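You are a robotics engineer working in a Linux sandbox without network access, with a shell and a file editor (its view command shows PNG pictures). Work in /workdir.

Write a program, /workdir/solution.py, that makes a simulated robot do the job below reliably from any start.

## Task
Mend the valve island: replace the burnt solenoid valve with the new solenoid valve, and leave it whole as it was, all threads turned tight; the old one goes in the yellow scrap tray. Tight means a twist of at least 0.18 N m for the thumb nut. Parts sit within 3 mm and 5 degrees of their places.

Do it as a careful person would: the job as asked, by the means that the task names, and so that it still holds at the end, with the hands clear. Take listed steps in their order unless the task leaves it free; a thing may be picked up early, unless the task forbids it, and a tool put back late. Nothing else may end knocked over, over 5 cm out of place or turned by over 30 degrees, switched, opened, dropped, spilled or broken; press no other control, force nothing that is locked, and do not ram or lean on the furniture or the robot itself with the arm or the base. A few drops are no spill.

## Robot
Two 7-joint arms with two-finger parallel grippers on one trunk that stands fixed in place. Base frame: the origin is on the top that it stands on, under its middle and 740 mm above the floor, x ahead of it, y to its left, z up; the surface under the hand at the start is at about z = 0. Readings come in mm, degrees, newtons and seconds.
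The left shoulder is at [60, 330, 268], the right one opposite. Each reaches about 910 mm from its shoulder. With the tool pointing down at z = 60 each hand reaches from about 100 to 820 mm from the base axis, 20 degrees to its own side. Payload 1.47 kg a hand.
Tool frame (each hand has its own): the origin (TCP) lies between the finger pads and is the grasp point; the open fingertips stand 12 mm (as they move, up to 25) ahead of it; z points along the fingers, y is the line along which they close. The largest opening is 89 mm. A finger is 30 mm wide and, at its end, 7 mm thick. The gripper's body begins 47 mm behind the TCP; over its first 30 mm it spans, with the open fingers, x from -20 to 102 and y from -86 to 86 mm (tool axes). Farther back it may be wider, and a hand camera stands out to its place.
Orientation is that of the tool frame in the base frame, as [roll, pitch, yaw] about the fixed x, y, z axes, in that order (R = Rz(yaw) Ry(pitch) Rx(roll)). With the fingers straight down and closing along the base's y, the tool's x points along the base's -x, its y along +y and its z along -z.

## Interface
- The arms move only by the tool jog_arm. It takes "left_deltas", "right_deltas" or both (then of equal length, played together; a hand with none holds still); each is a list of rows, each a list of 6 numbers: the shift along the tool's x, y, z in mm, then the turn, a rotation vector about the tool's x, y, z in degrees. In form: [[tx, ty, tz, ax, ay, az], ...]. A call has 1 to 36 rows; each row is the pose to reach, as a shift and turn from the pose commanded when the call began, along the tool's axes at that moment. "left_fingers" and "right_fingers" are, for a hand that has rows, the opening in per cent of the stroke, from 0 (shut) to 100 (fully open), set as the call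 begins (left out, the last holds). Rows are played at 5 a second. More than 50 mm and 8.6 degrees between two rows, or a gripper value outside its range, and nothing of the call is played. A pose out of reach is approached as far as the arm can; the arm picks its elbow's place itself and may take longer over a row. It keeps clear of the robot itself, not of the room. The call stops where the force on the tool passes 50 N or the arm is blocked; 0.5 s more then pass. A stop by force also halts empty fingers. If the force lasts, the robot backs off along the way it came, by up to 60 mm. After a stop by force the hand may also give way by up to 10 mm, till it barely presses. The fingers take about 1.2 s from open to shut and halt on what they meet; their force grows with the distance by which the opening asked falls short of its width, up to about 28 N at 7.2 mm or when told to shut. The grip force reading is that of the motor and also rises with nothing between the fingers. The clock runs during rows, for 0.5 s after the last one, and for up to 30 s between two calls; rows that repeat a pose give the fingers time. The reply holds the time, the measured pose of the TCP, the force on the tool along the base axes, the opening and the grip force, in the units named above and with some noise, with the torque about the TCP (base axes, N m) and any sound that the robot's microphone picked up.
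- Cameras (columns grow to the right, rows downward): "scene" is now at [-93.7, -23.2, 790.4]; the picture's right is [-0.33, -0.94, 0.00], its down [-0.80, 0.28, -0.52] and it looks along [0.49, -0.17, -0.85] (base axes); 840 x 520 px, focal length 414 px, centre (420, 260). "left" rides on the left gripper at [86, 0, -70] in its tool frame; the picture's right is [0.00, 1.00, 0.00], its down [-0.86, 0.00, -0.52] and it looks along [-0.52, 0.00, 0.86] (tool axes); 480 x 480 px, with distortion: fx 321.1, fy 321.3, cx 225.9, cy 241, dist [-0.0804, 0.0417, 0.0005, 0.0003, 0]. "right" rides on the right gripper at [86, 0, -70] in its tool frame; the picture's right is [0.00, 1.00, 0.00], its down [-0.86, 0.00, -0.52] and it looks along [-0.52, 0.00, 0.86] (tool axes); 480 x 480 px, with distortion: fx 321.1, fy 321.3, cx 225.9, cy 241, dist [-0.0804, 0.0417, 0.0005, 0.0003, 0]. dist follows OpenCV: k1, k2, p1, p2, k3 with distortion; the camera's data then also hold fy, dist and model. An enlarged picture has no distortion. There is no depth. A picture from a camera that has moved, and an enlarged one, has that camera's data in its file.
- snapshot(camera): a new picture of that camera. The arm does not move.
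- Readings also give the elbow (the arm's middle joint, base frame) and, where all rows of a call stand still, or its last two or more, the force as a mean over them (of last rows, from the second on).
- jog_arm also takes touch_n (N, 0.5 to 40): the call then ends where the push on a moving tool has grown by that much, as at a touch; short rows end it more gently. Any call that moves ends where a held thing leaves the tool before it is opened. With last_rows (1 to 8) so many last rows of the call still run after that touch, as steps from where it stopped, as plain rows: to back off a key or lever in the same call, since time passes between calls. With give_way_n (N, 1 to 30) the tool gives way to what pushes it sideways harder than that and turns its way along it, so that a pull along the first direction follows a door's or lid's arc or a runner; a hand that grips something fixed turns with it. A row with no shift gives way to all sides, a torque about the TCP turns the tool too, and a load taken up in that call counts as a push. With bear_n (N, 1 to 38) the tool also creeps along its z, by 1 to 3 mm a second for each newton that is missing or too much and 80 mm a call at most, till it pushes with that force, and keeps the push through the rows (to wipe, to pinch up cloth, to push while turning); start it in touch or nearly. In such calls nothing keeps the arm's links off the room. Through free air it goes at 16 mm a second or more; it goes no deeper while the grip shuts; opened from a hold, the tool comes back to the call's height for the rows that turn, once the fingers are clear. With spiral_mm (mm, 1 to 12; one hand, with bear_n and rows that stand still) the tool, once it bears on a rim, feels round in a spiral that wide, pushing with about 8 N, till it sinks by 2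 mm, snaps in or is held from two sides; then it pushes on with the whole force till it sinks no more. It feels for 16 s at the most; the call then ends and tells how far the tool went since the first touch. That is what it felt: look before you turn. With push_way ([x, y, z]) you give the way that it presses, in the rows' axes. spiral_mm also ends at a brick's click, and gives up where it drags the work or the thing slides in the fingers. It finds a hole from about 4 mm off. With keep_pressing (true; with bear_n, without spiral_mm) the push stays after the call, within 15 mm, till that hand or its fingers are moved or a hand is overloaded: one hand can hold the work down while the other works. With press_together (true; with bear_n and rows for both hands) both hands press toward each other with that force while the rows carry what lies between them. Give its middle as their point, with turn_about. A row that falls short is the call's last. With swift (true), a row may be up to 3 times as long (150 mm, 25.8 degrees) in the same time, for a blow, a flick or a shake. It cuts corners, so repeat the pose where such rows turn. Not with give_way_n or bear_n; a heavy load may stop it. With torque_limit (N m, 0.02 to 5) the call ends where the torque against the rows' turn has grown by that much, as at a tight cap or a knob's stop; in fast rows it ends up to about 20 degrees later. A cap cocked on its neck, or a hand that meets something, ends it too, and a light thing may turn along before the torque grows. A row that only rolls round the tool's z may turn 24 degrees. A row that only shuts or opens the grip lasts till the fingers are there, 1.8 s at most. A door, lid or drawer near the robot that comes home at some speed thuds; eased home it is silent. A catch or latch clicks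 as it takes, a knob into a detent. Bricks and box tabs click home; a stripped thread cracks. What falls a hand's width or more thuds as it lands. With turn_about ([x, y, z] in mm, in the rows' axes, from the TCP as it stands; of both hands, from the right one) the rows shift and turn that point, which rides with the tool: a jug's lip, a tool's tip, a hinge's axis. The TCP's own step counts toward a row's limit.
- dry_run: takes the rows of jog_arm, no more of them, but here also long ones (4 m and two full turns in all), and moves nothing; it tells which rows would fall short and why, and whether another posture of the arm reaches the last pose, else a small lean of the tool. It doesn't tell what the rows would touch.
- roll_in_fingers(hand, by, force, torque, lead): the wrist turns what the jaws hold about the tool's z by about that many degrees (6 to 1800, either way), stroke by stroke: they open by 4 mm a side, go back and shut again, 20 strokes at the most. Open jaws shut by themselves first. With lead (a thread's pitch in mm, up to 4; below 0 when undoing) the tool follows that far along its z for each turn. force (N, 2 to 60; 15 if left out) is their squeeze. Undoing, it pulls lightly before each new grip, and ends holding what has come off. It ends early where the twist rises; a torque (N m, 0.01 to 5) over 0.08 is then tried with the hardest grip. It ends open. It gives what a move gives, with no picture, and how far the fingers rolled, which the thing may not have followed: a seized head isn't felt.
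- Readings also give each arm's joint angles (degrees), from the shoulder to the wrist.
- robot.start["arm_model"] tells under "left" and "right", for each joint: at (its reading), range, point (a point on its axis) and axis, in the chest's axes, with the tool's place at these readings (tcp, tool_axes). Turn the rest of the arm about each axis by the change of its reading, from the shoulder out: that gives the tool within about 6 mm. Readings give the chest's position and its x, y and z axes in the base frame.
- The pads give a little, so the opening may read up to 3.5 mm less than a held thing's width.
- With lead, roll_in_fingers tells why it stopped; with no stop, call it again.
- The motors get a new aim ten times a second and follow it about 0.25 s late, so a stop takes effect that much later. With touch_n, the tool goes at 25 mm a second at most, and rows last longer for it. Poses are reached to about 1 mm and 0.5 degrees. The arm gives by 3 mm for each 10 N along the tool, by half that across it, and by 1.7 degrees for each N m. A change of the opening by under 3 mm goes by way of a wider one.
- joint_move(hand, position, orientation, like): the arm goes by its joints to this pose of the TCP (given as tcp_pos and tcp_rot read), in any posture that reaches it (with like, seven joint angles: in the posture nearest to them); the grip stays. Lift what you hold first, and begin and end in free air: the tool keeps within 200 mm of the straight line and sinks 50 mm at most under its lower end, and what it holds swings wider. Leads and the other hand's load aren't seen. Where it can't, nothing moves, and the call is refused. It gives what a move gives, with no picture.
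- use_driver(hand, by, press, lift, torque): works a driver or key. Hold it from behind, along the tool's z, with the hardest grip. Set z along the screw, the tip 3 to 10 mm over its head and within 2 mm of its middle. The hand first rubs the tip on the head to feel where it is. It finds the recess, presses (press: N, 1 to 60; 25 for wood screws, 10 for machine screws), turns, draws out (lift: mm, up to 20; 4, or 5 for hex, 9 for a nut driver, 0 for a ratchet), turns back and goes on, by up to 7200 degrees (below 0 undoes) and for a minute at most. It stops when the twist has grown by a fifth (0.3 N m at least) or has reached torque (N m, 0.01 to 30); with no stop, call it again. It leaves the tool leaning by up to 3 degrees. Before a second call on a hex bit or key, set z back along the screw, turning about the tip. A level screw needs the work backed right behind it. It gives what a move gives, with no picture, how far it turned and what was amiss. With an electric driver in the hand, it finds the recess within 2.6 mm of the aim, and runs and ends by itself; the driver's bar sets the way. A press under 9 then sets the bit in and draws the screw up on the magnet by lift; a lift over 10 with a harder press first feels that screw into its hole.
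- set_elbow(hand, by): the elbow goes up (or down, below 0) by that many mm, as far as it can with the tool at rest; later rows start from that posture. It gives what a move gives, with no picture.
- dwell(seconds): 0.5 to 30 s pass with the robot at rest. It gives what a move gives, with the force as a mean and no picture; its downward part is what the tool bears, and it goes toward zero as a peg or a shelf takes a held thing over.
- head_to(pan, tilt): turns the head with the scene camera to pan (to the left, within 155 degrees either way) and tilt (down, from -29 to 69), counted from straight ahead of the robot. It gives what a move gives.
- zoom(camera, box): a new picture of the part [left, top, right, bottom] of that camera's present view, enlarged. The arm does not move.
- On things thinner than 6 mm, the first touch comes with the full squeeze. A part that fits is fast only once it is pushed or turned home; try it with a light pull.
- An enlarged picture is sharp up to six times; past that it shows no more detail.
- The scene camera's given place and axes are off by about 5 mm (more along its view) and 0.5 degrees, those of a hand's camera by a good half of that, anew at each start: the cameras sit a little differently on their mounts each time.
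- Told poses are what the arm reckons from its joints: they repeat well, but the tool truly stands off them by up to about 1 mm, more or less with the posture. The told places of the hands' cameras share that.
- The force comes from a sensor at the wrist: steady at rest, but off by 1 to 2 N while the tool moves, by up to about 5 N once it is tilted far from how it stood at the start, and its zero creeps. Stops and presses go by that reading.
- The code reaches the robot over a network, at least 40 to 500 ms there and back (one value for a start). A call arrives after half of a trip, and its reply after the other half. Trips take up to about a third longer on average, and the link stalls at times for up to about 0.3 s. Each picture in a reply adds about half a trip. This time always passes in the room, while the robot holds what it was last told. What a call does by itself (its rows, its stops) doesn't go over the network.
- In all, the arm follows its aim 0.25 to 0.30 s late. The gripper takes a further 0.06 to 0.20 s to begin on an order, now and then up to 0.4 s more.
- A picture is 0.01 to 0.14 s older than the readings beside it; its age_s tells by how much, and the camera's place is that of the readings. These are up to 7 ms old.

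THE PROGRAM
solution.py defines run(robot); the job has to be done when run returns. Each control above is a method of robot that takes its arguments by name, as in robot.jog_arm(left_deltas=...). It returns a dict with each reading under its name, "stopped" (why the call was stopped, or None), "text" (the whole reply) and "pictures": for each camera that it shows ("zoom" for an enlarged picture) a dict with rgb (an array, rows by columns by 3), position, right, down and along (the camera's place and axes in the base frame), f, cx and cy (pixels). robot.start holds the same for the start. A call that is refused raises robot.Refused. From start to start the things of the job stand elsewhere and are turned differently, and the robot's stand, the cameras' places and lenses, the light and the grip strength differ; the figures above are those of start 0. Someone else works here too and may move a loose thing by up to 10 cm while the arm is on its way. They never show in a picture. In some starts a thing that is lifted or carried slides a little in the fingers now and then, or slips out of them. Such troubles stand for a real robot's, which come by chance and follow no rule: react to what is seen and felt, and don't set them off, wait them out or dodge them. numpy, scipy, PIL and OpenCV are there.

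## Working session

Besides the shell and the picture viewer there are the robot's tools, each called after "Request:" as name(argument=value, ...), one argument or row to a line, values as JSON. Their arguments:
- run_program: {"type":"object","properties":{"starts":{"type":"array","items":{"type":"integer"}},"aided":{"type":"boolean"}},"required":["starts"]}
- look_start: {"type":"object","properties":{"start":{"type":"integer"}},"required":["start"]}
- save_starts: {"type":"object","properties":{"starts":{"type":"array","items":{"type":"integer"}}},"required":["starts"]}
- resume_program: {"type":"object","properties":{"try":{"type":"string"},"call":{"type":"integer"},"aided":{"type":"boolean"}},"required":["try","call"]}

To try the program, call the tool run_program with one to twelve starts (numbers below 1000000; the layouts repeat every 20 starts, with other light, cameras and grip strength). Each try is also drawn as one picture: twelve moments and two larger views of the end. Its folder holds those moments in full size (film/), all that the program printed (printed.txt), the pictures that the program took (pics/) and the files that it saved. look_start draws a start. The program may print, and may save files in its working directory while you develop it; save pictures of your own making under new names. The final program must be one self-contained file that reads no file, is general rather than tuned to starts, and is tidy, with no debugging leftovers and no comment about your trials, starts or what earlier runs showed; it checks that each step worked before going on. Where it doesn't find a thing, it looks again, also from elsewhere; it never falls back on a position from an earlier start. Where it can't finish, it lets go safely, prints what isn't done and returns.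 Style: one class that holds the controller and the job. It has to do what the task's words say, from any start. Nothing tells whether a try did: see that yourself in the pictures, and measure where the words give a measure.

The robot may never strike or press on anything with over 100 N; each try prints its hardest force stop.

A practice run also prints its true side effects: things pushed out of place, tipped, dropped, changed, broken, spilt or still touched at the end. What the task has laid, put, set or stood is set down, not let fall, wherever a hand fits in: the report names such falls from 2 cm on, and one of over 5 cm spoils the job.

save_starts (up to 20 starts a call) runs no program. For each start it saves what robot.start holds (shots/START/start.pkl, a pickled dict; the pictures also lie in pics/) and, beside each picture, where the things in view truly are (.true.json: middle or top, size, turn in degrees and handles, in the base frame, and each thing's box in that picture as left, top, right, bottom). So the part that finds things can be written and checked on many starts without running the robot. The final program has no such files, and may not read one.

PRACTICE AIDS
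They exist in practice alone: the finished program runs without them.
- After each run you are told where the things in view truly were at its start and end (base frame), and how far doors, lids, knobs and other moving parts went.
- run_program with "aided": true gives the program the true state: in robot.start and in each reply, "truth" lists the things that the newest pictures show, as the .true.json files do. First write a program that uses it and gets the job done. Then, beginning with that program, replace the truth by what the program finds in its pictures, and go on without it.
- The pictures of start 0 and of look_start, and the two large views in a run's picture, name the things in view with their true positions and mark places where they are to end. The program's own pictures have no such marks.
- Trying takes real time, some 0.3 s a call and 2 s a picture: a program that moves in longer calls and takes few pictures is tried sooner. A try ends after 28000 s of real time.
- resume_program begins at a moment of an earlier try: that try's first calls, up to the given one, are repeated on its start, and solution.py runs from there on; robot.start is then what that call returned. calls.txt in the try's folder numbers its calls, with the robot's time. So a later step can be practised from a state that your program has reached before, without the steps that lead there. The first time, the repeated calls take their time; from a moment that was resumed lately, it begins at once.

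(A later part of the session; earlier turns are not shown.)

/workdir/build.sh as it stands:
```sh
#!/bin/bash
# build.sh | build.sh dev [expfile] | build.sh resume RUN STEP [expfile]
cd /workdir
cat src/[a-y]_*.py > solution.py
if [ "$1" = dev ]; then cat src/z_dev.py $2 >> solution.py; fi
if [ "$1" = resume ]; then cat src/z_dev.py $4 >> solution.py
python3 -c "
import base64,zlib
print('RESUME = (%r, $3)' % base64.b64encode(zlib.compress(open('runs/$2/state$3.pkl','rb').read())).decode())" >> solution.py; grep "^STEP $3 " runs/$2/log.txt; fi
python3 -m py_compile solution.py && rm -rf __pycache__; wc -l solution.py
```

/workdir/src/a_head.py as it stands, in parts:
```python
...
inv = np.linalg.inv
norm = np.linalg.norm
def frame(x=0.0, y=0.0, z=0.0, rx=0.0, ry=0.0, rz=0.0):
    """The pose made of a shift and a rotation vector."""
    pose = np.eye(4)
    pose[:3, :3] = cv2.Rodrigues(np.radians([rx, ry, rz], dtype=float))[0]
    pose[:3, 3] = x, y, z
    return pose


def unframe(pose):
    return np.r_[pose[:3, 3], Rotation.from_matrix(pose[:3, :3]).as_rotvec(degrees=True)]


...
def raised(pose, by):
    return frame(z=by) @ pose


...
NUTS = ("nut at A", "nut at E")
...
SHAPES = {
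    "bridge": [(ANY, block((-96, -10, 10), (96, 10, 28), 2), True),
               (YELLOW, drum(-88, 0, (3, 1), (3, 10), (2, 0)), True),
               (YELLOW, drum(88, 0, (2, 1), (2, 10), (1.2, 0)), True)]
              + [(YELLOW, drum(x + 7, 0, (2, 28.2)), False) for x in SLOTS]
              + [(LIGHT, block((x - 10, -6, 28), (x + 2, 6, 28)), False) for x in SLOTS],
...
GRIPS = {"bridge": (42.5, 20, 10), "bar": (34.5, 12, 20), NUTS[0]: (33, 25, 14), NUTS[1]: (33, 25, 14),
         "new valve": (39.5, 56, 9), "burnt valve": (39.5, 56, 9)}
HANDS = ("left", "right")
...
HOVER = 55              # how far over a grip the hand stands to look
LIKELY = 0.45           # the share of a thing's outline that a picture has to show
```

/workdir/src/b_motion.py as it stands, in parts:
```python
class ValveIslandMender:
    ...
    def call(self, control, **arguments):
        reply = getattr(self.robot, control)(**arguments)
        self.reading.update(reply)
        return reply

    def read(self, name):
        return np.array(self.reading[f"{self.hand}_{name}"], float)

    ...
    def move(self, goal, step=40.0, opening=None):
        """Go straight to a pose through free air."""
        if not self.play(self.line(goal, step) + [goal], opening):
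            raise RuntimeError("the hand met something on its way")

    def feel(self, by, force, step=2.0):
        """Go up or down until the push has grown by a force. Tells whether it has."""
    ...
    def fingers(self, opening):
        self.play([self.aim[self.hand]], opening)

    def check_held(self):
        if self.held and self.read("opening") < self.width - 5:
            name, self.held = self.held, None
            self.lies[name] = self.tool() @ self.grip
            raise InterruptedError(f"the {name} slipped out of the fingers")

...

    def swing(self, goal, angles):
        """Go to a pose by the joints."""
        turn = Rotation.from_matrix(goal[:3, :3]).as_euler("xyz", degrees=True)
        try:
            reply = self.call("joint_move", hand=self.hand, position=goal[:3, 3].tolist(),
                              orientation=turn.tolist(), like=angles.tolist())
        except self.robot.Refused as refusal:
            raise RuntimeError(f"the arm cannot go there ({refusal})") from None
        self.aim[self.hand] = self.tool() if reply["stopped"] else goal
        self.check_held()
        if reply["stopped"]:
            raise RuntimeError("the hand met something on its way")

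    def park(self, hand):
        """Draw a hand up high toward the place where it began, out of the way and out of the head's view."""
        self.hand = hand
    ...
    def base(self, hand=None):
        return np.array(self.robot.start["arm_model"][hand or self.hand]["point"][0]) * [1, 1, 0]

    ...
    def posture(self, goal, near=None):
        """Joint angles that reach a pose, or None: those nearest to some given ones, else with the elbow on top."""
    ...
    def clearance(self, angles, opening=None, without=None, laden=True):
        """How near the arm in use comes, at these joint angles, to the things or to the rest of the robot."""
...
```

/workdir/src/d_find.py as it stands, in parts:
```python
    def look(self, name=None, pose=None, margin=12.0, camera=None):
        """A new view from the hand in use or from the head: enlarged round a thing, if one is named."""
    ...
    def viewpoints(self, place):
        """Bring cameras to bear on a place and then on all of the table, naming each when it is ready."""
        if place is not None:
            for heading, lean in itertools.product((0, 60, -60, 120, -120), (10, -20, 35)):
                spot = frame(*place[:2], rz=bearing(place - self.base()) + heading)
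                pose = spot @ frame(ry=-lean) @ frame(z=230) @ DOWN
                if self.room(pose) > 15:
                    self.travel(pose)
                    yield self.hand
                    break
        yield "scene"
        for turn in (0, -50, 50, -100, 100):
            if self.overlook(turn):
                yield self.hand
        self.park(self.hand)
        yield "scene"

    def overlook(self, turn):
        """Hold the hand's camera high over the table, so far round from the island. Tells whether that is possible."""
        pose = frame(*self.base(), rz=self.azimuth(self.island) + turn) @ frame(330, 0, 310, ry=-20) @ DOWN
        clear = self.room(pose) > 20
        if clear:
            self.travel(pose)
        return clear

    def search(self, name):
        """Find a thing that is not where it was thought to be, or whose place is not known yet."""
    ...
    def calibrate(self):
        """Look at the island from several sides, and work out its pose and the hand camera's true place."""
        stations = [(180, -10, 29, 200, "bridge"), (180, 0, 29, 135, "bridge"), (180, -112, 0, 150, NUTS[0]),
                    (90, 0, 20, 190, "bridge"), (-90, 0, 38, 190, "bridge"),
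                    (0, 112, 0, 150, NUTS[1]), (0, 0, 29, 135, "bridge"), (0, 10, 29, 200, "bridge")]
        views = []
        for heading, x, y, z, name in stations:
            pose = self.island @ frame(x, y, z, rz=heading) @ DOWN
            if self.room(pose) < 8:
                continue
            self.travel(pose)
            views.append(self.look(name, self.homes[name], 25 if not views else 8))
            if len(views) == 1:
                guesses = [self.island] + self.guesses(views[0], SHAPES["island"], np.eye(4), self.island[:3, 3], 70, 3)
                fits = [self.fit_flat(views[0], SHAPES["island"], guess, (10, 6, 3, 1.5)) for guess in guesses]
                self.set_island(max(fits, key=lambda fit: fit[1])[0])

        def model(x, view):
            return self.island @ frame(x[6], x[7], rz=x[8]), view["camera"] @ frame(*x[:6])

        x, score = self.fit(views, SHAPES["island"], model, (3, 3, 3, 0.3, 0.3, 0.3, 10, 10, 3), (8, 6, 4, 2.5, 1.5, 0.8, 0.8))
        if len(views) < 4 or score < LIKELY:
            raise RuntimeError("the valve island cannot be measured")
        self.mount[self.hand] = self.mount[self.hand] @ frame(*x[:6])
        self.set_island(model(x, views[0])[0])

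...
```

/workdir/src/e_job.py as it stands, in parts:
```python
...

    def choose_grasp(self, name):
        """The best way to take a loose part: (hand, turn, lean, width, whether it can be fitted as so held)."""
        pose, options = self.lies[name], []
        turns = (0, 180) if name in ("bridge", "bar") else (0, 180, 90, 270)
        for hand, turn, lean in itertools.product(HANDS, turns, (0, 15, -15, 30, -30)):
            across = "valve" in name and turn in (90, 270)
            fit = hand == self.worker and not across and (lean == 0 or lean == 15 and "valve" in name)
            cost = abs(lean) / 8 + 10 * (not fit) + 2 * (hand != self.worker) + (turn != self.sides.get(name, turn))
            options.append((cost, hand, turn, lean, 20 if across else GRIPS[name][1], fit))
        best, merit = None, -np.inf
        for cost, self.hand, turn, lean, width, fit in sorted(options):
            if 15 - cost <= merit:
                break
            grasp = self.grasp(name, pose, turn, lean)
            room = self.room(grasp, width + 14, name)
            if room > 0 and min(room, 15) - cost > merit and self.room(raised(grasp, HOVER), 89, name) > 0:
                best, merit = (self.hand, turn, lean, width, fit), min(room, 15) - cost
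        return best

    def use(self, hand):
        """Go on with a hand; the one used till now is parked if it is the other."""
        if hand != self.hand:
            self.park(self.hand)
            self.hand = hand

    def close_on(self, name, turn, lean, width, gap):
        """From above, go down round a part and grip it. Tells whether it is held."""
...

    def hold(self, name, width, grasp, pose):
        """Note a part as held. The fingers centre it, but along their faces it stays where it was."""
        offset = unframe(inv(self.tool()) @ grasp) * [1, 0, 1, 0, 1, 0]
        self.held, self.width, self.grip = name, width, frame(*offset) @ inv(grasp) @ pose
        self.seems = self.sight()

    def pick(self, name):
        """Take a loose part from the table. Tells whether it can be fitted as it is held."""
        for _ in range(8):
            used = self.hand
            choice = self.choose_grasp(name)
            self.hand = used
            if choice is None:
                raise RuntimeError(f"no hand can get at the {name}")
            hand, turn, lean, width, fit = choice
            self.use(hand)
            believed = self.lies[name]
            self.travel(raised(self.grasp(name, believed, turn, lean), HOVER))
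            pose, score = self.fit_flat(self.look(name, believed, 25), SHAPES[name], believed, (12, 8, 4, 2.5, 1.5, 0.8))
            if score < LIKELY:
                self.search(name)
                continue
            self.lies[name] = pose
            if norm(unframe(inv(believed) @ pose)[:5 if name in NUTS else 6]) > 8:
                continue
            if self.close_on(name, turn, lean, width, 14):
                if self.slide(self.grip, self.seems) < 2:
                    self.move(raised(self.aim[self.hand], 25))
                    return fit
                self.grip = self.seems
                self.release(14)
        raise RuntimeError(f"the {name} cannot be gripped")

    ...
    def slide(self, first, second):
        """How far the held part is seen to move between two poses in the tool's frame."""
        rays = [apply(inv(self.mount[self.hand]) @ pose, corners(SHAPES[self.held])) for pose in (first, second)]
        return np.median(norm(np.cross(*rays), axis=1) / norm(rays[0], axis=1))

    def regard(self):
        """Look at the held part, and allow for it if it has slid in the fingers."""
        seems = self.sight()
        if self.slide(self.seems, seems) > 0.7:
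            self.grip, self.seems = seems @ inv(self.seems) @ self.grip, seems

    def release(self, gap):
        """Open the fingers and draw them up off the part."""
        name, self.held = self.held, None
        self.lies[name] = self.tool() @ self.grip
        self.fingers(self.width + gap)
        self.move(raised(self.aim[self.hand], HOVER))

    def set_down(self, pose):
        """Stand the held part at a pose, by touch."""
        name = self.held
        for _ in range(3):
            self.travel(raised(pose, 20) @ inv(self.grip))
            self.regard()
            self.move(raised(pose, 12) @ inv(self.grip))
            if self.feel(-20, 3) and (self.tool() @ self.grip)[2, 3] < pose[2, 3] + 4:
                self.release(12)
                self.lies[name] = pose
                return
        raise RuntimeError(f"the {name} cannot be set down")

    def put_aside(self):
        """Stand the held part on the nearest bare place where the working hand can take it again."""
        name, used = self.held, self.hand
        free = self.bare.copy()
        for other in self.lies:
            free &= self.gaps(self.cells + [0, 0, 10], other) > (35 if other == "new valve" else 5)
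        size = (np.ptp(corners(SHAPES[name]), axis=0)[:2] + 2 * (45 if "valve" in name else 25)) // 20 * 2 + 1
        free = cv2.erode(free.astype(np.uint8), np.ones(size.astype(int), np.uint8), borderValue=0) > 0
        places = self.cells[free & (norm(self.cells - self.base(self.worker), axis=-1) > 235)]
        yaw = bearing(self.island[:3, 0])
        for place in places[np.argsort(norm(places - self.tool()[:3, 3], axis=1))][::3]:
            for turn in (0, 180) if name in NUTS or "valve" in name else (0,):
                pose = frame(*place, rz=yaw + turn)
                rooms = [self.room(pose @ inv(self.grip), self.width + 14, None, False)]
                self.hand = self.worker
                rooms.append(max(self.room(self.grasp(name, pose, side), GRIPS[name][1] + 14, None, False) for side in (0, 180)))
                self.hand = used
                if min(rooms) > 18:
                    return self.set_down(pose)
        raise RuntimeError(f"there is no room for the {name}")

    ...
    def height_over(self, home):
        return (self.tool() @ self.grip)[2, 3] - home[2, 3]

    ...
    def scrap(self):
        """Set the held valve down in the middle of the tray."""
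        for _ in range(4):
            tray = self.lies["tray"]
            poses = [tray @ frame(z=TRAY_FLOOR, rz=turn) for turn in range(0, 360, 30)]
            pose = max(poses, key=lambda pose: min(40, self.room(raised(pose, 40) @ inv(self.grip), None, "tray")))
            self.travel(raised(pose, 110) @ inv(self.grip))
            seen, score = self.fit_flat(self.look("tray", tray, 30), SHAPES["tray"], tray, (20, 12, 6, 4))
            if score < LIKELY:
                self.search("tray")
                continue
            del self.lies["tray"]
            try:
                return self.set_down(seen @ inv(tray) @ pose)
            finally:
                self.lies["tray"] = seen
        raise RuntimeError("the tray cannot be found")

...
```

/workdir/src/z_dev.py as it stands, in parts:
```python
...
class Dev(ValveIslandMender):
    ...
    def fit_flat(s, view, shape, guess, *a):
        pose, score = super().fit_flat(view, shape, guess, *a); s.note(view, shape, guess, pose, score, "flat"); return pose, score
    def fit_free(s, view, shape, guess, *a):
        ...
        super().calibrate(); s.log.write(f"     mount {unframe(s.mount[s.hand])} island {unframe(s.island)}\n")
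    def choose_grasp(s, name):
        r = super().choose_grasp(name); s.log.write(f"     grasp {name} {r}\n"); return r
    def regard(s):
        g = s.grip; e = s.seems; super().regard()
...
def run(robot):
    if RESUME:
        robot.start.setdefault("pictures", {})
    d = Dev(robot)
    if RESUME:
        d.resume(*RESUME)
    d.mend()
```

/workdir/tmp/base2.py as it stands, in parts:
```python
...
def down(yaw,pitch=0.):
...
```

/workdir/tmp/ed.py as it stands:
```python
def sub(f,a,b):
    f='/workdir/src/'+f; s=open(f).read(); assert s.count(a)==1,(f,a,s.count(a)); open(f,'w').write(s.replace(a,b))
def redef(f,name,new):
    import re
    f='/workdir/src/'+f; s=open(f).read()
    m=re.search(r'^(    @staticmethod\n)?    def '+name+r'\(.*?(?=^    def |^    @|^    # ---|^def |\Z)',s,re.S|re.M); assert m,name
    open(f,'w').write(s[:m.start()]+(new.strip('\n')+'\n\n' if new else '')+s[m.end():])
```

```bash
cd /workdir && cat > tmp/e1.py <<'EOF'
exec(open('/workdir/tmp/ed.py').read())
redef('b_motion.py','travel','''
    def reach(self, goal):
        """Go to a pose by the lowest way that is clear: straight up, across by the joints, straight down.

        Tells whether there is such a way.
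        """
        for height in (0, 70, 95, 115, 135, 160, 200, 260, 340, 450):
            first, last = (raised(pose, max(0.0, height - pose[2, 3])) for pose in (self.aim[self.hand], goal))
            ends = self.posture(first, self.read("joint angles")), self.posture(last)
            if ends[0] is None or ends[1] is None or any(
                    self.clearance(angles) < (14 if self.held else 8) for angles in np.linspace(*ends, 16)):
                continue
            if first[2, 3] > self.aim[self.hand][2, 3]:
                self.move(first)
            if self.swing(last, ends[1]):
                if last[2, 3] > goal[2, 3]:
                    self.move(goal)
                return True
        return False

    def travel(self, goal):
        if not self.reach(goal):
            raise RuntimeError("there is no clear way for the arm")
''')
redef('b_motion.py','swing','''
    def swing(self, goal, angles):
        """Go to a pose by the joints. Tells whether the robot takes that order."""
        turn = Rotation.from_matrix(goal[:3, :3]).as_euler("xyz", degrees=True)
        try:
            reply = self.call("joint_move", hand=self.hand, position=goal[:3, 3].tolist(),
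                              orientation=turn.tolist(), like=angles.tolist())
        except self.robot.Refused:
            return False
        self.aim[self.hand] = self.tool() if reply["stopped"] else goal
        self.check_held()
        if reply["stopped"]:
            raise RuntimeError("the hand met something on its way")
        return True
''')
sub('d_find.py','''                if self.room(pose) > 15:
                    self.travel(pose)
                    yield self.hand''','''                if self.room(pose) > 15 and self.reach(pose):
                    yield self.hand''')
sub('d_find.py','''        clear = self.room(pose) > 20
        if clear:
            self.travel(pose)
        return clear
''','''        return self.room(pose) > 20 and self.reach(pose)
''')
sub('d_find.py','''            if self.room(pose) < 8:
                continue
            self.travel(pose)
''','''            if self.room(pose) < 8 or not self.reach(pose):
                continue
''')
redef('e_job.py','choose_grasp','''
    def grasps(self, name):
        """The ways to take a loose part, best first: (hand, turn, lean, width, whether it can be fitted as so held)."""
        pose, used, ways = self.lies[name], self.hand, []
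        turns = (0, 180) if name in ("bridge", "bar") else (0, 180, 90, 270)
        for self.hand, turn, lean in itertools.product(HANDS, turns, (0, 15, -15, 30, -30)):
            across = "valve" in name and turn in (90, 270)
            width = 20 if across else GRIPS[name][1]
            fit = self.hand == self.worker and not across and (lean == 0 or lean == 15 and "valve" in name)
            cost = (abs(lean) / 8 + 10 * (not fit) + (turn != self.sides.get(name, turn))
                    + norm(pose[:3, 3] - self.base()) / 100 * (not fit))
            grasp = self.grasp(name, pose, turn, lean)
            room = self.room(grasp, width + 14, name)
            if room > 0 and self.room(raised(grasp, HOVER), 89, name) > 0:
                ways.append((cost - min(room, 15), self.hand, turn, lean, width, fit))
        self.hand = used
        return [way[1:] for way in sorted(ways)]

    def approach(self, name):
        """Bring a hand over a loose part, for the best grip that it can get to. Returns that way to take it."""
        for hand, turn, lean, width, fit in self.grasps(name):
            self.use(hand)
            if self.reach(raised(self.grasp(name, self.lies[name], turn, lean), HOVER)):
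                return turn, lean, width, fit
        raise RuntimeError(f"no hand can get at the {name}")
''')
redef('e_job.py','pick','''
    def pick(self, name):
        """Take a loose part from the table. Tells whether it can be fitted as it is held."""
        for _ in range(8):
            turn, lean, width, fit = self.approach(name)
            believed = self.lies[name]
            pose, score = self.fit_flat(self.look(name, believed, 25), SHAPES[name], believed, (12, 8, 4, 2.5, 1.5, 0.8))
            if score < LIKELY:
                self.search(name)
                continue
            self.lies[name] = pose
            if norm(unframe(inv(believed) @ pose)[:5 if name in NUTS else 6]) > 8:
                continue
            if self.close_on(name, turn, lean, width, 14):
                self.regard()
                self.move(raised(self.aim[self.hand], 25))
                return fit
        raise RuntimeError(f"the {name} cannot be gripped")
''')
redef('e_job.py','hold','''
    def hold(self, name, width, grasp, pose):
        """Note a part as held. The fingers centre it, but along their faces it stays where it was."""
        offset = unframe(inv(self.tool()) @ grasp) * [1, 0, 1, 0, 1, 0]
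        self.held, self.width, self.grip = name, width, frame(*offset) @ inv(grasp) @ pose
        self.seems = self.grip
        seems, score = self.sight(self.look(name, self.tool() @ self.grip, 15), 1)
        if score > LIKELY:
            self.seems = seems
''')
redef('e_job.py','sight','''
    def sight(self, view, scale):
        """The held part's pose in the tool's frame as a view shows it, and how well, if it slid by about so many mm."""
        tool, pads = self.tool(), frame(z=18)
        reaches = [reach for reach in (12, 8, 4, 2.5, 1.5, 0.8) if reach < 3 * scale + 0.1]
        pose, score = self.fit_free(view, SHAPES[self.held], tool @ self.seems, tool @ pads,
                                    (scale / 2, 0.5, scale, 0.001, scale * 0.8, 0.001), reaches)
        shift = unframe(inv(tool @ pads) @ pose @ inv(self.seems) @ pads) * [1, 0, 1, 0, 1, 0]
        return pads @ frame(*shift) @ inv(pads) @ self.seems, score
''')
redef('e_job.py','regard','''
    def regard(self):
        """Look at the held part, and allow for it if it has slid in the fingers."""
        view = self.look(self.held, self.tool() @ self.grip, 15)
        near, far = self.sight(view, 1), self.sight(view, 4)
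        seems, score = far if far[1] > near[1] + 0.1 else near
        if score > LIKELY and self.slide(self.seems, seems) > 0.7:
            self.grip, self.seems = seems @ inv(self.seems) @ self.grip, seems
''')
redef('e_job.py','set_down','''
    def set_down(self, pose):
        """Stand the held part at a pose, by touch. Tells whether the place was free and could be reached."""
        name = self.held
        if not self.reach(raised(pose, 20) @ inv(self.grip)):
            return False
        self.regard()
        self.move(raised(pose, 14) @ inv(self.grip))
        if not self.feel(-24, 3) or self.height_over(pose) > 8:
            self.move(raised(self.aim[self.hand], 15))
            return False
        self.release(12)
        self.lies[name] = pose
        return True
''')
sub('e_job.py','''                if min(rooms) > 18:
                    return self.set_down(pose)
''','''                if min(rooms) > 18 and self.set_down(pose):
                    return
''')
sub('e_job.py','''                return self.set_down(seen @ inv(tray) @ pose)
            finally:
                self.lies["tray"] = seen
        raise RuntimeError("the tray cannot be found")''','''                if self.set_down(seen @ inv(tray) @ pose):
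                    return
            finally:
                self.lies["tray"] = seen
        raise RuntimeError("the burnt valve cannot be set down in the tray")''')
sub('z_dev.py','''    def choose_grasp(s, name):
        r = super().choose_grasp(name); s.log.write(f"     grasp {name} {r}\\n"); return r''','''    def approach(s, name):
        r = super().approach(name); s.log.write(f"     grasp {name} {s.hand} {r}\\n"); return r''')
sub('z_dev.py','''    d = Dev(robot)
''','''    import builtins
    globals()["print"] = lambda *a: None if a[0] == "Done:" else builtins.print(*a)
    d = Dev(robot)
''')
EOF
python3 tmp/e1.py && ./build.sh dev
```

```text
1213 solution.py
```

Request:
run_program(
  starts=[9,13,10,14,15,16,17,19,27,29,33,47],
  aided=true,
)

```text
start 9: the program ran to its end; ended at 311 s after 151 calls; force stops 0; side effects: none; picture: runs/022_start9/film.png
truly, at the start (base frame, mm): clamp bar middle [274.0, -108.0, 69.0], turned -45.0 degrees; solenoid valve middle [238.0, -54.0, 50.0], turned -45.0 degrees; solenoid valve middle [260.0, -76.0, 50.0], turned -45.0 degrees; solenoid valve middle [283.0, -99.0, 50.0], turned -45.0 degrees; new solenoid valve middle [35.0, 177.0, 25.0], turned 70.0 degrees; solenoid valve middle [328.0, -144.0, 50.0], turned -45.0 degrees; thumb nut middle [195.0, -28.0, 72.0], turned -45.0 degrees; thumb nut middle [354.0, -187.0, 72.0], turned -45.0 degrees; contact bridge middle [295.0, -87.0, 78.0], turned -45.0 degrees; burnt solenoid valve middle [305.0, -122.0, 50.0], turned -45.0 degrees; yellow scrap tray top [502.0, -304.0, 4.0], turned -45.0 degrees; leaflet middle [468.0, 69.0, 133.0], turned -41.0 degrees; scrap tray middle [502.0, -304.0, 15.0], turned -45.0 degrees
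truly, at the end (base frame, mm): clamp bar middle [296.0, -313.0, 11.0], turned -45.0 degrees; solenoid valve middle [238.0, -54.0, 50.0], turned -45.0 degrees; solenoid valve middle [260.0, -76.0, 50.0], turned -45.0 degrees; solenoid valve middle [283.0, -99.0, 50.0], turned -45.0 degrees; new solenoid valve middle [36.0, 179.0, 25.0], turned 68.0 degrees; solenoid valve middle [328.0, -144.0, 50.0], turned -45.0 degrees; thumb nut middle [147.0, 34.0, 8.0], turned -112.0 degrees; thumb nut middle [415.0, -235.0, 8.0], turned 113.0 degrees; contact bridge middle [183.0, -129.0, 14.0], turned -45.0 degrees; burnt solenoid valve middle [502.0, -304.0, 29.0], turned 135.0 degrees; yellow scrap tray top [502.0, -304.0, 4.0], turned -45.0 degrees; valve holder middle [99.0, 99.0, 8.0], turned -45.0 degrees
Stopped: there is no room for the new valve. Not done: plug the new valve in; lay the clamp bar on; tighten the nut at A; tighten the nut at E; plug the contact bridge on.
there is no room for the new valve

start 13: the program ran to its end; ended at 686 s after 288 calls; force stops 0; side effects: none; picture: runs/022_start13/film.png
truly, at the start (base frame, mm): clamp bar middle [345.0, -178.0, 69.0], turned -45.0 degrees; solenoid valve middle [308.0, -125.0, 50.0], turned -45.0 degrees; solenoid valve middle [331.0, -147.0, 50.0], turned -45.0 degrees; solenoid valve middle [354.0, -170.0, 50.0], turned -45.0 degrees; new solenoid valve middle [245.0, -219.0, 25.0], turned 150.0 degrees; solenoid valve middle [399.0, -215.0, 50.0], turned -45.0 degrees; thumb nut middle [266.0, -99.0, 72.0], turned -45.0 degrees; thumb nut middle [424.0, -257.0, 72.0], turned -45.0 degrees; contact bridge middle [366.0, -158.0, 78.0], turned -45.0 degrees; burnt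 solenoid valve middle [376.0, -192.0, 50.0], turned -45.0 degrees; yellow scrap tray top [573.0, -375.0, 4.0], turned -45.0 degrees; leaflet middle [463.0, 75.0, 133.0], turned -49.0 degrees; valve holder middle [170.0, 28.0, 8.0], turned -45.0 degrees; scrap tray middle [573.0, -375.0, 15.0], turned -45.0 degrees
truly, at the end (base frame, mm): clamp bar middle [345.0, -178.0, 69.0], turned -45.0 degrees; solenoid valve middle [308.0, -125.0, 50.0], turned -45.0 degrees; solenoid valve middle [331.0, -147.0, 50.0], turned -45.0 degrees; solenoid valve middle [354.0, -170.0, 50.0], turned -45.0 degrees; new solenoid valve middle [376.0, -192.0, 50.0], turned -45.0 degrees; solenoid valve middle [399.0, -215.0, 50.0], turned -45.0 degrees; thumb nut middle [266.0, -99.0, 72.0], turned -56.0 degrees; thumb nut middle [424.0, -257.0, 72.0], turned 36.0 degrees; contact bridge middle [366.0, -158.0, 79.0], turned -45.0 degrees; burnt solenoid valve middle [573.0, -374.0, 29.0], turned 135.0 degrees; yellow scrap tray top [573.0, -375.0, 4.0], turned -45.0 degrees; leaflet middle [463.0, 75.0, 133.0], turned -49.0 degrees; valve holder middle [170.0, 28.0, 8.0], turned -45.0 degrees; scrap tray middle [573.0, -375.0, 15.0], turned -45.0 degrees

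start 10: the program ran to its end; ended at 618 s after 274 calls; force stops 0; side effects: none; picture: runs/022_start10/film.png
truly, at the start (base frame, mm): clamp bar middle [274.0, -108.0, 69.0], turned -45.0 degrees; solenoid valve middle [238.0, -54.0, 50.0], turned -45.0 degrees; solenoid valve middle [260.0, -76.0, 50.0], turned -45.0 degrees; solenoid valve middle [283.0, -99.0, 50.0], turned -45.0 degrees; new solenoid valve middle [143.0, -84.0, 25.0], turned -6.0 degrees; solenoid valve middle [328.0, -144.0, 50.0], turned -45.0 degrees; thumb nut middle [195.0, -28.0, 72.0], turned -45.0 degrees; thumb nut middle [354.0, -187.0, 72.0], turned -45.0 degrees; contact bridge middle [295.0, -87.0, 78.0], turned -45.0 degrees; burnt solenoid valve middle [305.0, -122.0, 50.0], turned -45.0 degrees; yellow scrap tray top [502.0, -304.0, 4.0], turned -45.0 degrees; leaflet middle [469.0, 59.0, 133.0], turned -39.0 degrees; scrap tray middle [502.0, -304.0, 15.0], turned -45.0 degrees
truly, at the end (base frame, mm): clamp bar middle [275.0, -108.0, 69.0], turned -45.0 degrees; solenoid valve middle [238.0, -54.0, 50.0], turned -45.0 degrees; solenoid valve middle [260.0, -76.0, 50.0], turned -45.0 degrees; solenoid valve middle [283.0, -99.0, 50.0], turned -45.0 degrees; new solenoid valve middle [306.0, -121.0, 50.0], turned -45.0 degrees; solenoid valve middle [328.0, -144.0, 50.0], turned -45.0 degrees; thumb nut middle [195.0, -28.0, 72.0], turned -68.0 degrees; thumb nut middle [354.0, -187.0, 72.0], turned -63.0 degrees; contact bridge middle [295.0, -87.0, 78.0], turned -45.0 degrees; burnt solenoid valve middle [502.0, -303.0, 29.0], turned 135.0 degrees; yellow scrap tray top [502.0, -304.0, 4.0], turned -45.0 degrees; leaflet middle [469.0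, 59.0, 133.0], turned -39.0 degrees; valve holder middle [99.0, 99.0, 8.0], turned -45.0 degrees; scrap tray middle [502.0, -304.0, 15.0], turned -45.0 degrees

start 14: the program ran to its end; ended at 580 s after 281 calls; force stops 0; side effects: none; picture: runs/022_start14/film.png
truly, at the start (base frame, mm): clamp bar middle [345.0, -178.0, 69.0], turned -45.0 degrees; solenoid valve middle [308.0, -125.0, 50.0], turned -45.0 degrees; solenoid valve middle [331.0, -147.0, 50.0], turned -45.0 degrees; solenoid valve middle [354.0, -170.0, 50.0], turned -45.0 degrees; new solenoid valve middle [309.0, 20.0, 25.0], turned -27.0 degrees; solenoid valve middle [399.0, -215.0, 50.0], turned -45.0 degrees; thumb nut middle [266.0, -99.0, 72.0], turned -45.0 degrees; thumb nut middle [424.0, -257.0, 72.0], turned -45.0 degrees; contact bridge middle [366.0, -158.0, 78.0], turned -45.0 degrees; burnt solenoid valve middle [376.0, -192.0, 50.0], turned -45.0 degrees; yellow scrap tray top [573.0, -375.0, 4.0], turned -45.0 degrees; leaflet middle [574.0, -28.0, 133.0], turned -48.0 degrees; scrap tray middle [573.0, -375.0, 15.0], turned -45.0 degrees; valve holder middle [170.0, 28.0, 8.0], turned -45.0 degrees
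truly, at the end (base frame, mm): clamp bar middle [345.0, -178.0, 69.0], turned -45.0 degrees; solenoid valve middle [308.0, -125.0, 50.0], turned -45.0 degrees; solenoid valve middle [331.0, -147.0, 50.0], turned -45.0 degrees; solenoid valve middle [354.0, -170.0, 50.0], turned -45.0 degrees; new solenoid valve middle [376.0, -192.0, 50.0], turned -45.0 degrees; solenoid valve middle [399.0, -215.0, 50.0], turned -45.0 degrees; thumb nut middle [266.0, -99.0, 72.0], turned -54.0 degrees; thumb nut middle [424.0, -257.0, 72.0], turned 38.0 degrees; contact bridge middle [366.0, -158.0, 78.0], turned -45.0 degrees; burnt solenoid valve middle [573.0, -375.0, 29.0], turned 135.0 degrees; yellow scrap tray top [573.0, -375.0, 4.0], turned -45.0 degrees; leaflet middle [574.0, -28.0, 133.0], turned -48.0 degrees; valve holder middle [170.0, 28.0, 8.0], turned -45.0 degrees; scrap tray middle [573.0, -375.0, 15.0], turned -45.0 degrees

start 15: the program ran to its end; ended at 677 s after 284 calls; force stops 0; side effects: none; picture: runs/022_start15/film.png
truly, at the start (base frame, mm): clamp bar middle [345.0, -178.0, 69.0], turned -45.0 degrees; solenoid valve middle [308.0, -125.0, 50.0], turned -45.0 degrees; solenoid valve middle [331.0, -147.0, 50.0], turned -45.0 degrees; solenoid valve middle [354.0, -170.0, 50.0], turned -45.0 degrees; new solenoid valve middle [284.0, 122.0, 25.0], turned 29.0 degrees; solenoid valve middle [399.0, -215.0, 50.0], turned -45.0 degrees; thumb nut middle [266.0, -99.0, 72.0], turned -45.0 degrees; thumb nut middle [424.0, -257.0, 72.0], turned -45.0 degrees; contact bridge middle [366.0, -158.0, 78.0], turned -45.0 degrees; burnt solenoid valve middle [376.0, -192.0, 50.0], turned -45.0 degrees; yellow scrap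 tray top [573.0, -375.0, 4.0], turned -45.0 degrees; leaflet middle [589.0, -59.0, 133.0], turned -38.0 degrees; scrap tray middle [573.0, -375.0, 15.0], turned -45.0 degrees; valve holder middle [170.0, 28.0, 8.0], turned -45.0 degrees
truly, at the end (base frame, mm): clamp bar middle [345.0, -178.0, 69.0], turned -45.0 degrees; solenoid valve middle [308.0, -125.0, 50.0], turned -45.0 degrees; solenoid valve middle [331.0, -147.0, 50.0], turned -45.0 degrees; solenoid valve middle [354.0, -170.0, 50.0], turned -45.0 degrees; new solenoid valve middle [376.0, -192.0, 50.0], turned -45.0 degrees; solenoid valve middle [399.0, -215.0, 50.0], turned -45.0 degrees; thumb nut middle [266.0, -99.0, 72.0], turned -55.0 degrees; thumb nut middle [424.0, -257.0, 72.0], turned 35.0 degrees; contact bridge middle [366.0, -158.0, 78.0], turned -45.0 degrees; burnt solenoid valve middle [573.0, -375.0, 29.0], turned 135.0 degrees; yellow scrap tray top [573.0, -375.0, 4.0], turned -45.0 degrees; leaflet middle [589.0, -59.0, 133.0], turned -38.0 degrees; valve holder middle [170.0, 28.0, 8.0], turned -45.0 degrees; scrap tray middle [573.0, -375.0, 15.0], turned -45.0 degrees

start 16: the program ran to its end; ended at 551 s after 276 calls; force stops 0; side effects: none; picture: runs/022_start16/film.png
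truly, at the start (base frame, mm): clamp bar middle [345.0, -108.0, 69.0], turned -45.0 degrees; solenoid valve middle [308.0, -54.0, 50.0], turned -45.0 degrees; solenoid valve middle [331.0, -76.0, 50.0], turned -45.0 degrees; solenoid valve middle [354.0, -99.0, 50.0], turned -45.0 degrees; new solenoid valve middle [201.0, -62.0, 25.0], turned -116.0 degrees; solenoid valve middle [399.0, -144.0, 50.0], turned -45.0 degrees; thumb nut middle [266.0, -28.0, 72.0], turned -45.0 degrees; thumb nut middle [424.0, -187.0, 72.0], turned -45.0 degrees; contact bridge middle [366.0, -87.0, 78.0], turned -45.0 degrees; burnt solenoid valve middle [376.0, -122.0, 50.0], turned -45.0 degrees; yellow scrap tray top [573.0, -304.0, 4.0], turned -45.0 degrees; leaflet middle [599.0, 12.0, 133.0], turned -44.0 degrees; valve holder middle [170.0, 99.0, 8.0], turned -45.0 degrees; scrap tray middle [573.0, -304.0, 15.0], turned -45.0 degrees
truly, at the end (base frame, mm): clamp bar middle [345.0, -107.0, 69.0], turned -45.0 degrees; solenoid valve middle [308.0, -54.0, 50.0], turned -45.0 degrees; solenoid valve middle [331.0, -76.0, 50.0], turned -45.0 degrees; solenoid valve middle [354.0, -99.0, 50.0], turned -45.0 degrees; new solenoid valve middle [376.0, -122.0, 50.0], turned -45.0 degrees; solenoid valve middle [399.0, -144.0, 50.0], turned -45.0 degrees; thumb nut middle [266.0, -28.0, 72.0], turned -62.0 degrees; thumb nut middle [424.0, -187.0, 72.0], turned -59.0 degrees; contact bridge middle [366.0, -87.0, 78.0], turned -45.0 degrees; burnt solenoid valve middle [573.0, -304.0, 29.0], turned 135.0 degrees; yellow scrap tray top [573.0, -304.0, 4.0], turned -45.0 degrees; leaflet middle [599.0, 12.0, 133.0], turned -44.0 degrees; valve holder middle [170.0, 99.0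, 8.0], turned -45.0 degrees; scrap tray middle [573.0, -304.0, 15.0], turned -45.0 degrees

start 17: the program ran to its end; ended at 55 s after 41 calls; force stops 0; side effects: none; picture: runs/022_start17/film.png
truly, at the start (base frame, mm): clamp bar middle [345.0, -108.0, 69.0], turned -45.0 degrees; solenoid valve middle [308.0, -54.0, 50.0], turned -45.0 degrees; solenoid valve middle [331.0, -76.0, 50.0], turned -45.0 degrees; solenoid valve middle [354.0, -99.0, 50.0], turned -45.0 degrees; new solenoid valve middle [230.0, 38.0, 25.0], turned -61.0 degrees; solenoid valve middle [399.0, -144.0, 50.0], turned -45.0 degrees; thumb nut middle [266.0, -28.0, 72.0], turned -45.0 degrees; thumb nut middle [424.0, -187.0, 72.0], turned -45.0 degrees; contact bridge middle [366.0, -87.0, 78.0], turned -45.0 degrees; burnt solenoid valve middle [376.0, -122.0, 50.0], turned -45.0 degrees; yellow scrap tray top [573.0, -304.0, 4.0], turned -45.0 degrees; leaflet middle [560.0, 57.0, 133.0], turned -40.0 degrees; valve holder middle [170.0, 99.0, 8.0], turned -45.0 degrees; scrap tray middle [573.0, -304.0, 15.0], turned -45.0 degrees
truly, at the end (base frame, mm): clamp bar middle [345.0, -108.0, 69.0], turned -45.0 degrees; solenoid valve middle [308.0, -54.0, 50.0], turned -45.0 degrees; solenoid valve middle [331.0, -76.0, 50.0], turned -45.0 degrees; solenoid valve middle [354.0, -99.0, 50.0], turned -45.0 degrees; new solenoid valve middle [230.0, 38.0, 25.0], turned -61.0 degrees; solenoid valve middle [399.0, -144.0, 50.0], turned -45.0 degrees; thumb nut middle [266.0, -28.0, 72.0], turned -45.0 degrees; thumb nut middle [424.0, -187.0, 72.0], turned -45.0 degrees; contact bridge middle [366.0, -87.0, 78.0], turned -45.0 degrees; burnt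 solenoid valve middle [376.0, -122.0, 50.0], turned -45.0 degrees; yellow scrap tray top [573.0, -304.0, 4.0], turned -45.0 degrees; leaflet middle [560.0, 57.0, 133.0], turned -40.0 degrees; valve holder middle [170.0, 99.0, 8.0], turned -45.0 degrees; scrap tray middle [573.0, -304.0, 15.0], turned -45.0 degrees
Stopped: the bridge cannot be gripped in its seat. Not done: take the contact bridge off; take the nut at A off; take the nut at E off; take the clamp bar off; find the burnt valve; put the burnt valve in the tray; plug the new valve in; lay the clamp bar on; tighten the nut at A; tighten the nut at E; plug the contact bridge on.

start 19: the program ran to its end; ended at 586 s after 284 calls; force stops 0; side effects: none; picture: runs/022_start19/film.png
truly, at the start (base frame, mm): clamp bar middle [345.0, -178.0, 69.0], turned -45.0 degrees; solenoid valve middle [308.0, -125.0, 50.0], turned -45.0 degrees; solenoid valve middle [331.0, -147.0, 50.0], turned -45.0 degrees; solenoid valve middle [354.0, -170.0, 50.0], turned -45.0 degrees; new solenoid valve middle [273.0, 162.0, 25.0], turned 56.0 degrees; solenoid valve middle [399.0, -215.0, 50.0], turned -45.0 degrees; thumb nut middle [266.0, -99.0, 72.0], turned -45.0 degrees; thumb nut middle [424.0, -257.0, 72.0], turned -45.0 degrees; contact bridge middle [366.0, -158.0, 78.0], turned -45.0 degrees; burnt solenoid valve middle [376.0, -192.0, 50.0], turned -45.0 degrees; yellow scrap tray top [573.0, -375.0, 4.0], turned -45.0 degrees; leaflet middle [597.0, -60.0, 133.0], turned -50.0 degrees; valve holder middle [170.0, 28.0, 8.0], turned -45.0 degrees; scrap tray middle [573.0, -375.0, 15.0], turned -45.0 degrees
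truly, at the end (base frame, mm): clamp bar middle [345.0, -177.0, 69.0], turned -45.0 degrees; solenoid valve middle [308.0, -125.0, 50.0], turned -45.0 degrees; solenoid valve middle [331.0, -147.0, 50.0], turned -45.0 degrees; solenoid valve middle [354.0, -170.0, 50.0], turned -45.0 degrees; new solenoid valve middle [376.0, -192.0, 50.0], turned -45.0 degrees; solenoid valve middle [399.0, -215.0, 50.0], turned -45.0 degrees; thumb nut middle [266.0, -99.0, 72.0], turned -56.0 degrees; thumb nut middle [424.0, -257.0, 72.0], turned 21.0 degrees; contact bridge middle [366.0, -158.0, 78.0], turned -45.0 degrees; burnt solenoid valve middle [573.0, -375.0, 29.0], turned 135.0 degrees; yellow scrap tray top [573.0, -375.0, 4.0], turned -45.0 degrees; leaflet middle [597.0, -60.0, 133.0], turned -50.0 degrees; valve holder middle [170.0, 28.0, 8.0], turned -45.0 degrees; scrap tray middle [573.0, -375.0, 15.0], turned -45.0 degrees

start 27: the program ran to its end; ended at 495 s after 240 calls; force stops 0; side effects: none; picture: runs/022_start27/film.png
truly, at the start (base frame, mm): clamp bar middle [368.0, -220.0, 69.0], turned -90.0 degrees; solenoid valve middle [380.0, -156.0, 50.0], turned -90.0 degrees; solenoid valve middle [380.0, -188.0, 50.0], turned -90.0 degrees; solenoid valve middle [380.0, -220.0, 50.0], turned -90.0 degrees; new solenoid valve middle [277.0, -83.0, 25.0], turned -32.0 degrees; solenoid valve middle [380.0, -284.0, 50.0], turned -90.0 degrees; thumb nut middle [368.0, -108.0, 72.0], turned -90.0 degrees; thumb nut middle [368.0, -332.0, 72.0], turned -90.0 degrees; contact bridge middle [397.0, -220.0, 78.0], turned -90.0 degrees; burnt solenoid valve middle [380.0, -252.0, 50.0], turned -90.0 degrees; yellow scrap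 tray top [390.0, -520.0, 4.0], turned -90.0 degrees; valve holder middle [390.0, 50.0, 8.0], turned -90.0 degrees; leaflet middle [629.0, -117.0, 133.0], turned -98.0 degrees; scrap tray middle [390.0, -520.0, 15.0], turned -90.0 degrees
truly, at the end (base frame, mm): clamp bar middle [369.0, -220.0, 69.0], turned -90.0 degrees; solenoid valve middle [380.0, -156.0, 50.0], turned -90.0 degrees; solenoid valve middle [380.0, -188.0, 50.0], turned -90.0 degrees; solenoid valve middle [380.0, -220.0, 50.0], turned -90.0 degrees; new solenoid valve middle [380.0, -252.0, 50.0], turned -90.0 degrees; solenoid valve middle [380.0, -284.0, 50.0], turned -90.0 degrees; thumb nut middle [368.0, -108.0, 72.0], turned 8.0 degrees; thumb nut middle [326.0, -297.0, 8.0], turned -67.0 degrees; contact bridge middle [267.0, -269.0, 10.0], turned -92.0 degrees; burnt solenoid valve middle [389.0, -519.0, 29.0], turned 90.0 degrees; yellow scrap tray top [390.0, -520.0, 4.0], turned -90.0 degrees; scrap tray middle [390.0, -520.0, 15.0], turned -90.0 degrees; leaflet middle [629.0, -117.0, 133.0], turned -98.0 degrees
the nut at E slipped out of the fingers
Stopped: no hand can get at the nut at E. Not done: tighten the nut at E; plug the contact bridge on.

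start 29: the program ran to its end; ended at 337 s after 151 calls; force stops 0; side effects: none; picture: runs/022_start29/film.png
truly, at the start (base frame, mm): clamp bar middle [274.0, -108.0, 69.0], turned -45.0 degrees; solenoid valve middle [238.0, -54.0, 50.0], turned -45.0 degrees; solenoid valve middle [260.0, -76.0, 50.0], turned -45.0 degrees; solenoid valve middle [283.0, -99.0, 50.0], turned -45.0 degrees; new solenoid valve middle [35.0, 177.0, 25.0], turned 70.0 degrees; solenoid valve middle [328.0, -144.0, 50.0], turned -45.0 degrees; thumb nut middle [195.0, -28.0, 72.0], turned -45.0 degrees; thumb nut middle [354.0, -187.0, 72.0], turned -45.0 degrees; contact bridge middle [295.0, -87.0, 78.0], turned -45.0 degrees; burnt solenoid valve middle [305.0, -122.0, 50.0], turned -45.0 degrees; yellow scrap tray top [502.0, -304.0, 4.0], turned -45.0 degrees; leaflet middle [468.0, 69.0, 133.0], turned -41.0 degrees; scrap tray middle [502.0, -304.0, 15.0], turned -45.0 degrees; valve holder middle [99.0, 99.0, 8.0], turned -45.0 degrees
truly, at the end (base frame, mm): clamp bar middle [300.0, -320.0, 11.0], turned -45.0 degrees; solenoid valve middle [238.0, -54.0, 50.0], turned -45.0 degrees; solenoid valve middle [260.0, -76.0, 50.0], turned -45.0 degrees; solenoid valve middle [283.0, -99.0, 50.0], turned -45.0 degrees; new solenoid valve middle [26.0, 144.0, 10.0], turned 53.0 degrees; solenoid valve middle [328.0, -144.0, 50.0], turned -45.0 degrees; thumb nut middle [149.0, 35.0, 8.0], turned -112.0 degrees; thumb nut middle [421.0, -230.0, 8.0], turned 113.0 degrees; contact bridge middle [183.0, -128.0, 14.0], turned -45.0 degrees; burnt solenoid valve middle [502.0, -304.0, 29.0], turned 135.0 degrees; yellow scrap tray top [502.0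, -304.0, 4.0], turned -45.0 degrees; valve holder middle [99.0, 99.0, 8.0], turned -45.0 degrees
Stopped: there is no room for the new valve. Not done: plug the new valve in; lay the clamp bar on; tighten the nut at A; tighten the nut at E; plug the contact bridge on.
there is no room for the new valve

start 33: the program ran to its end; ended at 540 s after 275 calls; force stops 0; side effects: none; picture: runs/022_start33/film.png
truly, at the start (base frame, mm): clamp bar middle [345.0, -178.0, 69.0], turned -45.0 degrees; solenoid valve middle [308.0, -125.0, 50.0], turned -45.0 degrees; solenoid valve middle [331.0, -147.0, 50.0], turned -45.0 degrees; solenoid valve middle [354.0, -170.0, 50.0], turned -45.0 degrees; new solenoid valve middle [245.0, -219.0, 25.0], turned 150.0 degrees; solenoid valve middle [399.0, -215.0, 50.0], turned -45.0 degrees; thumb nut middle [266.0, -99.0, 72.0], turned -45.0 degrees; thumb nut middle [424.0, -257.0, 72.0], turned -45.0 degrees; contact bridge middle [366.0, -158.0, 78.0], turned -45.0 degrees; burnt solenoid valve middle [376.0, -192.0, 50.0], turned -45.0 degrees; yellow scrap tray top [573.0, -375.0, 4.0], turned -45.0 degrees; leaflet middle [463.0, 75.0, 133.0], turned -49.0 degrees; valve holder middle [170.0, 28.0, 8.0], turned -45.0 degrees; scrap tray middle [573.0, -375.0, 15.0], turned -45.0 degrees
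truly, at the end (base frame, mm): clamp bar middle [346.0, -177.0, 69.0], turned -45.0 degrees; solenoid valve middle [308.0, -125.0, 50.0], turned -45.0 degrees; solenoid valve middle [331.0, -147.0, 50.0], turned -45.0 degrees; solenoid valve middle [354.0, -170.0, 50.0], turned -45.0 degrees; new solenoid valve middle [376.0, -192.0, 50.0], turned -45.0 degrees; solenoid valve middle [399.0, -215.0, 50.0], turned -45.0 degrees; thumb nut middle [266.0, -99.0, 72.0], turned -55.0 degrees; thumb nut middle [424.0, -258.0, 72.0], turned -56.0 degrees; contact bridge middle [366.0, -340.0, 14.0], turned -45.0 degrees; burnt solenoid valve middle [573.0, -374.0, 29.0], turned 135.0 degrees; yellow scrap tray top [573.0, -375.0, 4.0], turned -45.0 degrees; scrap tray middle [573.0, -375.0, 15.0], turned -45.0 degrees; leaflet middle [463.0, 75.0, 133.0], turned -49.0 degrees; valve holder middle [170.0, 28.0, 8.0], turned -45.0 degrees
the nut at E slipped out of the fingers
Stopped: the nut at E is not between the fingers. Not done: tighten the nut at E; plug the contact bridge on.

start 47: the program ran to its end; ended at 674 s after 285 calls; force stops 0; side effects: none; picture: runs/022_start47/film.png
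truly, at the start (base frame, mm): clamp bar middle [368.0, -220.0, 69.0], turned -90.0 degrees; solenoid valve middle [380.0, -156.0, 50.0], turned -90.0 degrees; solenoid valve middle [380.0, -188.0, 50.0], turned -90.0 degrees; solenoid valve middle [380.0, -220.0, 50.0], turned -90.0 degrees; new solenoid valve middle [277.0, -83.0, 25.0], turned -32.0 degrees; solenoid valve middle [380.0, -284.0, 50.0], turned -90.0 degrees; thumb nut middle [368.0, -108.0, 72.0], turned -90.0 degrees; thumb nut middle [368.0, -332.0, 72.0], turned -90.0 degrees; contact bridge middle [397.0, -220.0, 78.0], turned -90.0 degrees; burnt solenoid valve middle [380.0, -252.0, 50.0], turned -90.0 degrees; yellow scrap tray top [390.0, -520.0, 4.0], turned -90.0 degrees; valve holder middle [390.0, 50.0, 8.0], turned -90.0 degrees; scrap tray middle [390.0, -520.0, 15.0], turned -90.0 degrees; leaflet middle [629.0, -117.0, 133.0], turned -98.0 degrees
truly, at the end (base frame, mm): clamp bar middle [369.0, -220.0, 69.0], turned -90.0 degrees; solenoid valve middle [380.0, -156.0, 50.0], turned -90.0 degrees; solenoid valve middle [380.0, -188.0, 50.0], turned -90.0 degrees; solenoid valve middle [380.0, -220.0, 50.0], turned -90.0 degrees; new solenoid valve middle [380.0, -252.0, 50.0], turned -90.0 degrees; solenoid valve middle [380.0, -284.0, 50.0], turned -90.0 degrees; thumb nut middle [368.0, -108.0, 72.0], turned 8.0 degrees; thumb nut middle [368.0, -332.0, 72.0], turned -97.0 degrees; contact bridge middle [397.0, -220.0, 78.0], turned -90.0 degrees; burnt solenoid valve middle [390.0, -521.0, 29.0], turned 90.0 degrees; yellow scrap tray top [390.0, -520.0, 4.0], turned -90.0 degrees; leaflet middle [629.0, -117.0, 133.0], turned -98.0 degrees; valve holder middle [390.0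, 50.0, 8.0], turned -90.0 degrees; scrap tray middle [390.0, -520.0, 15.0], turned -90.0 degrees
```

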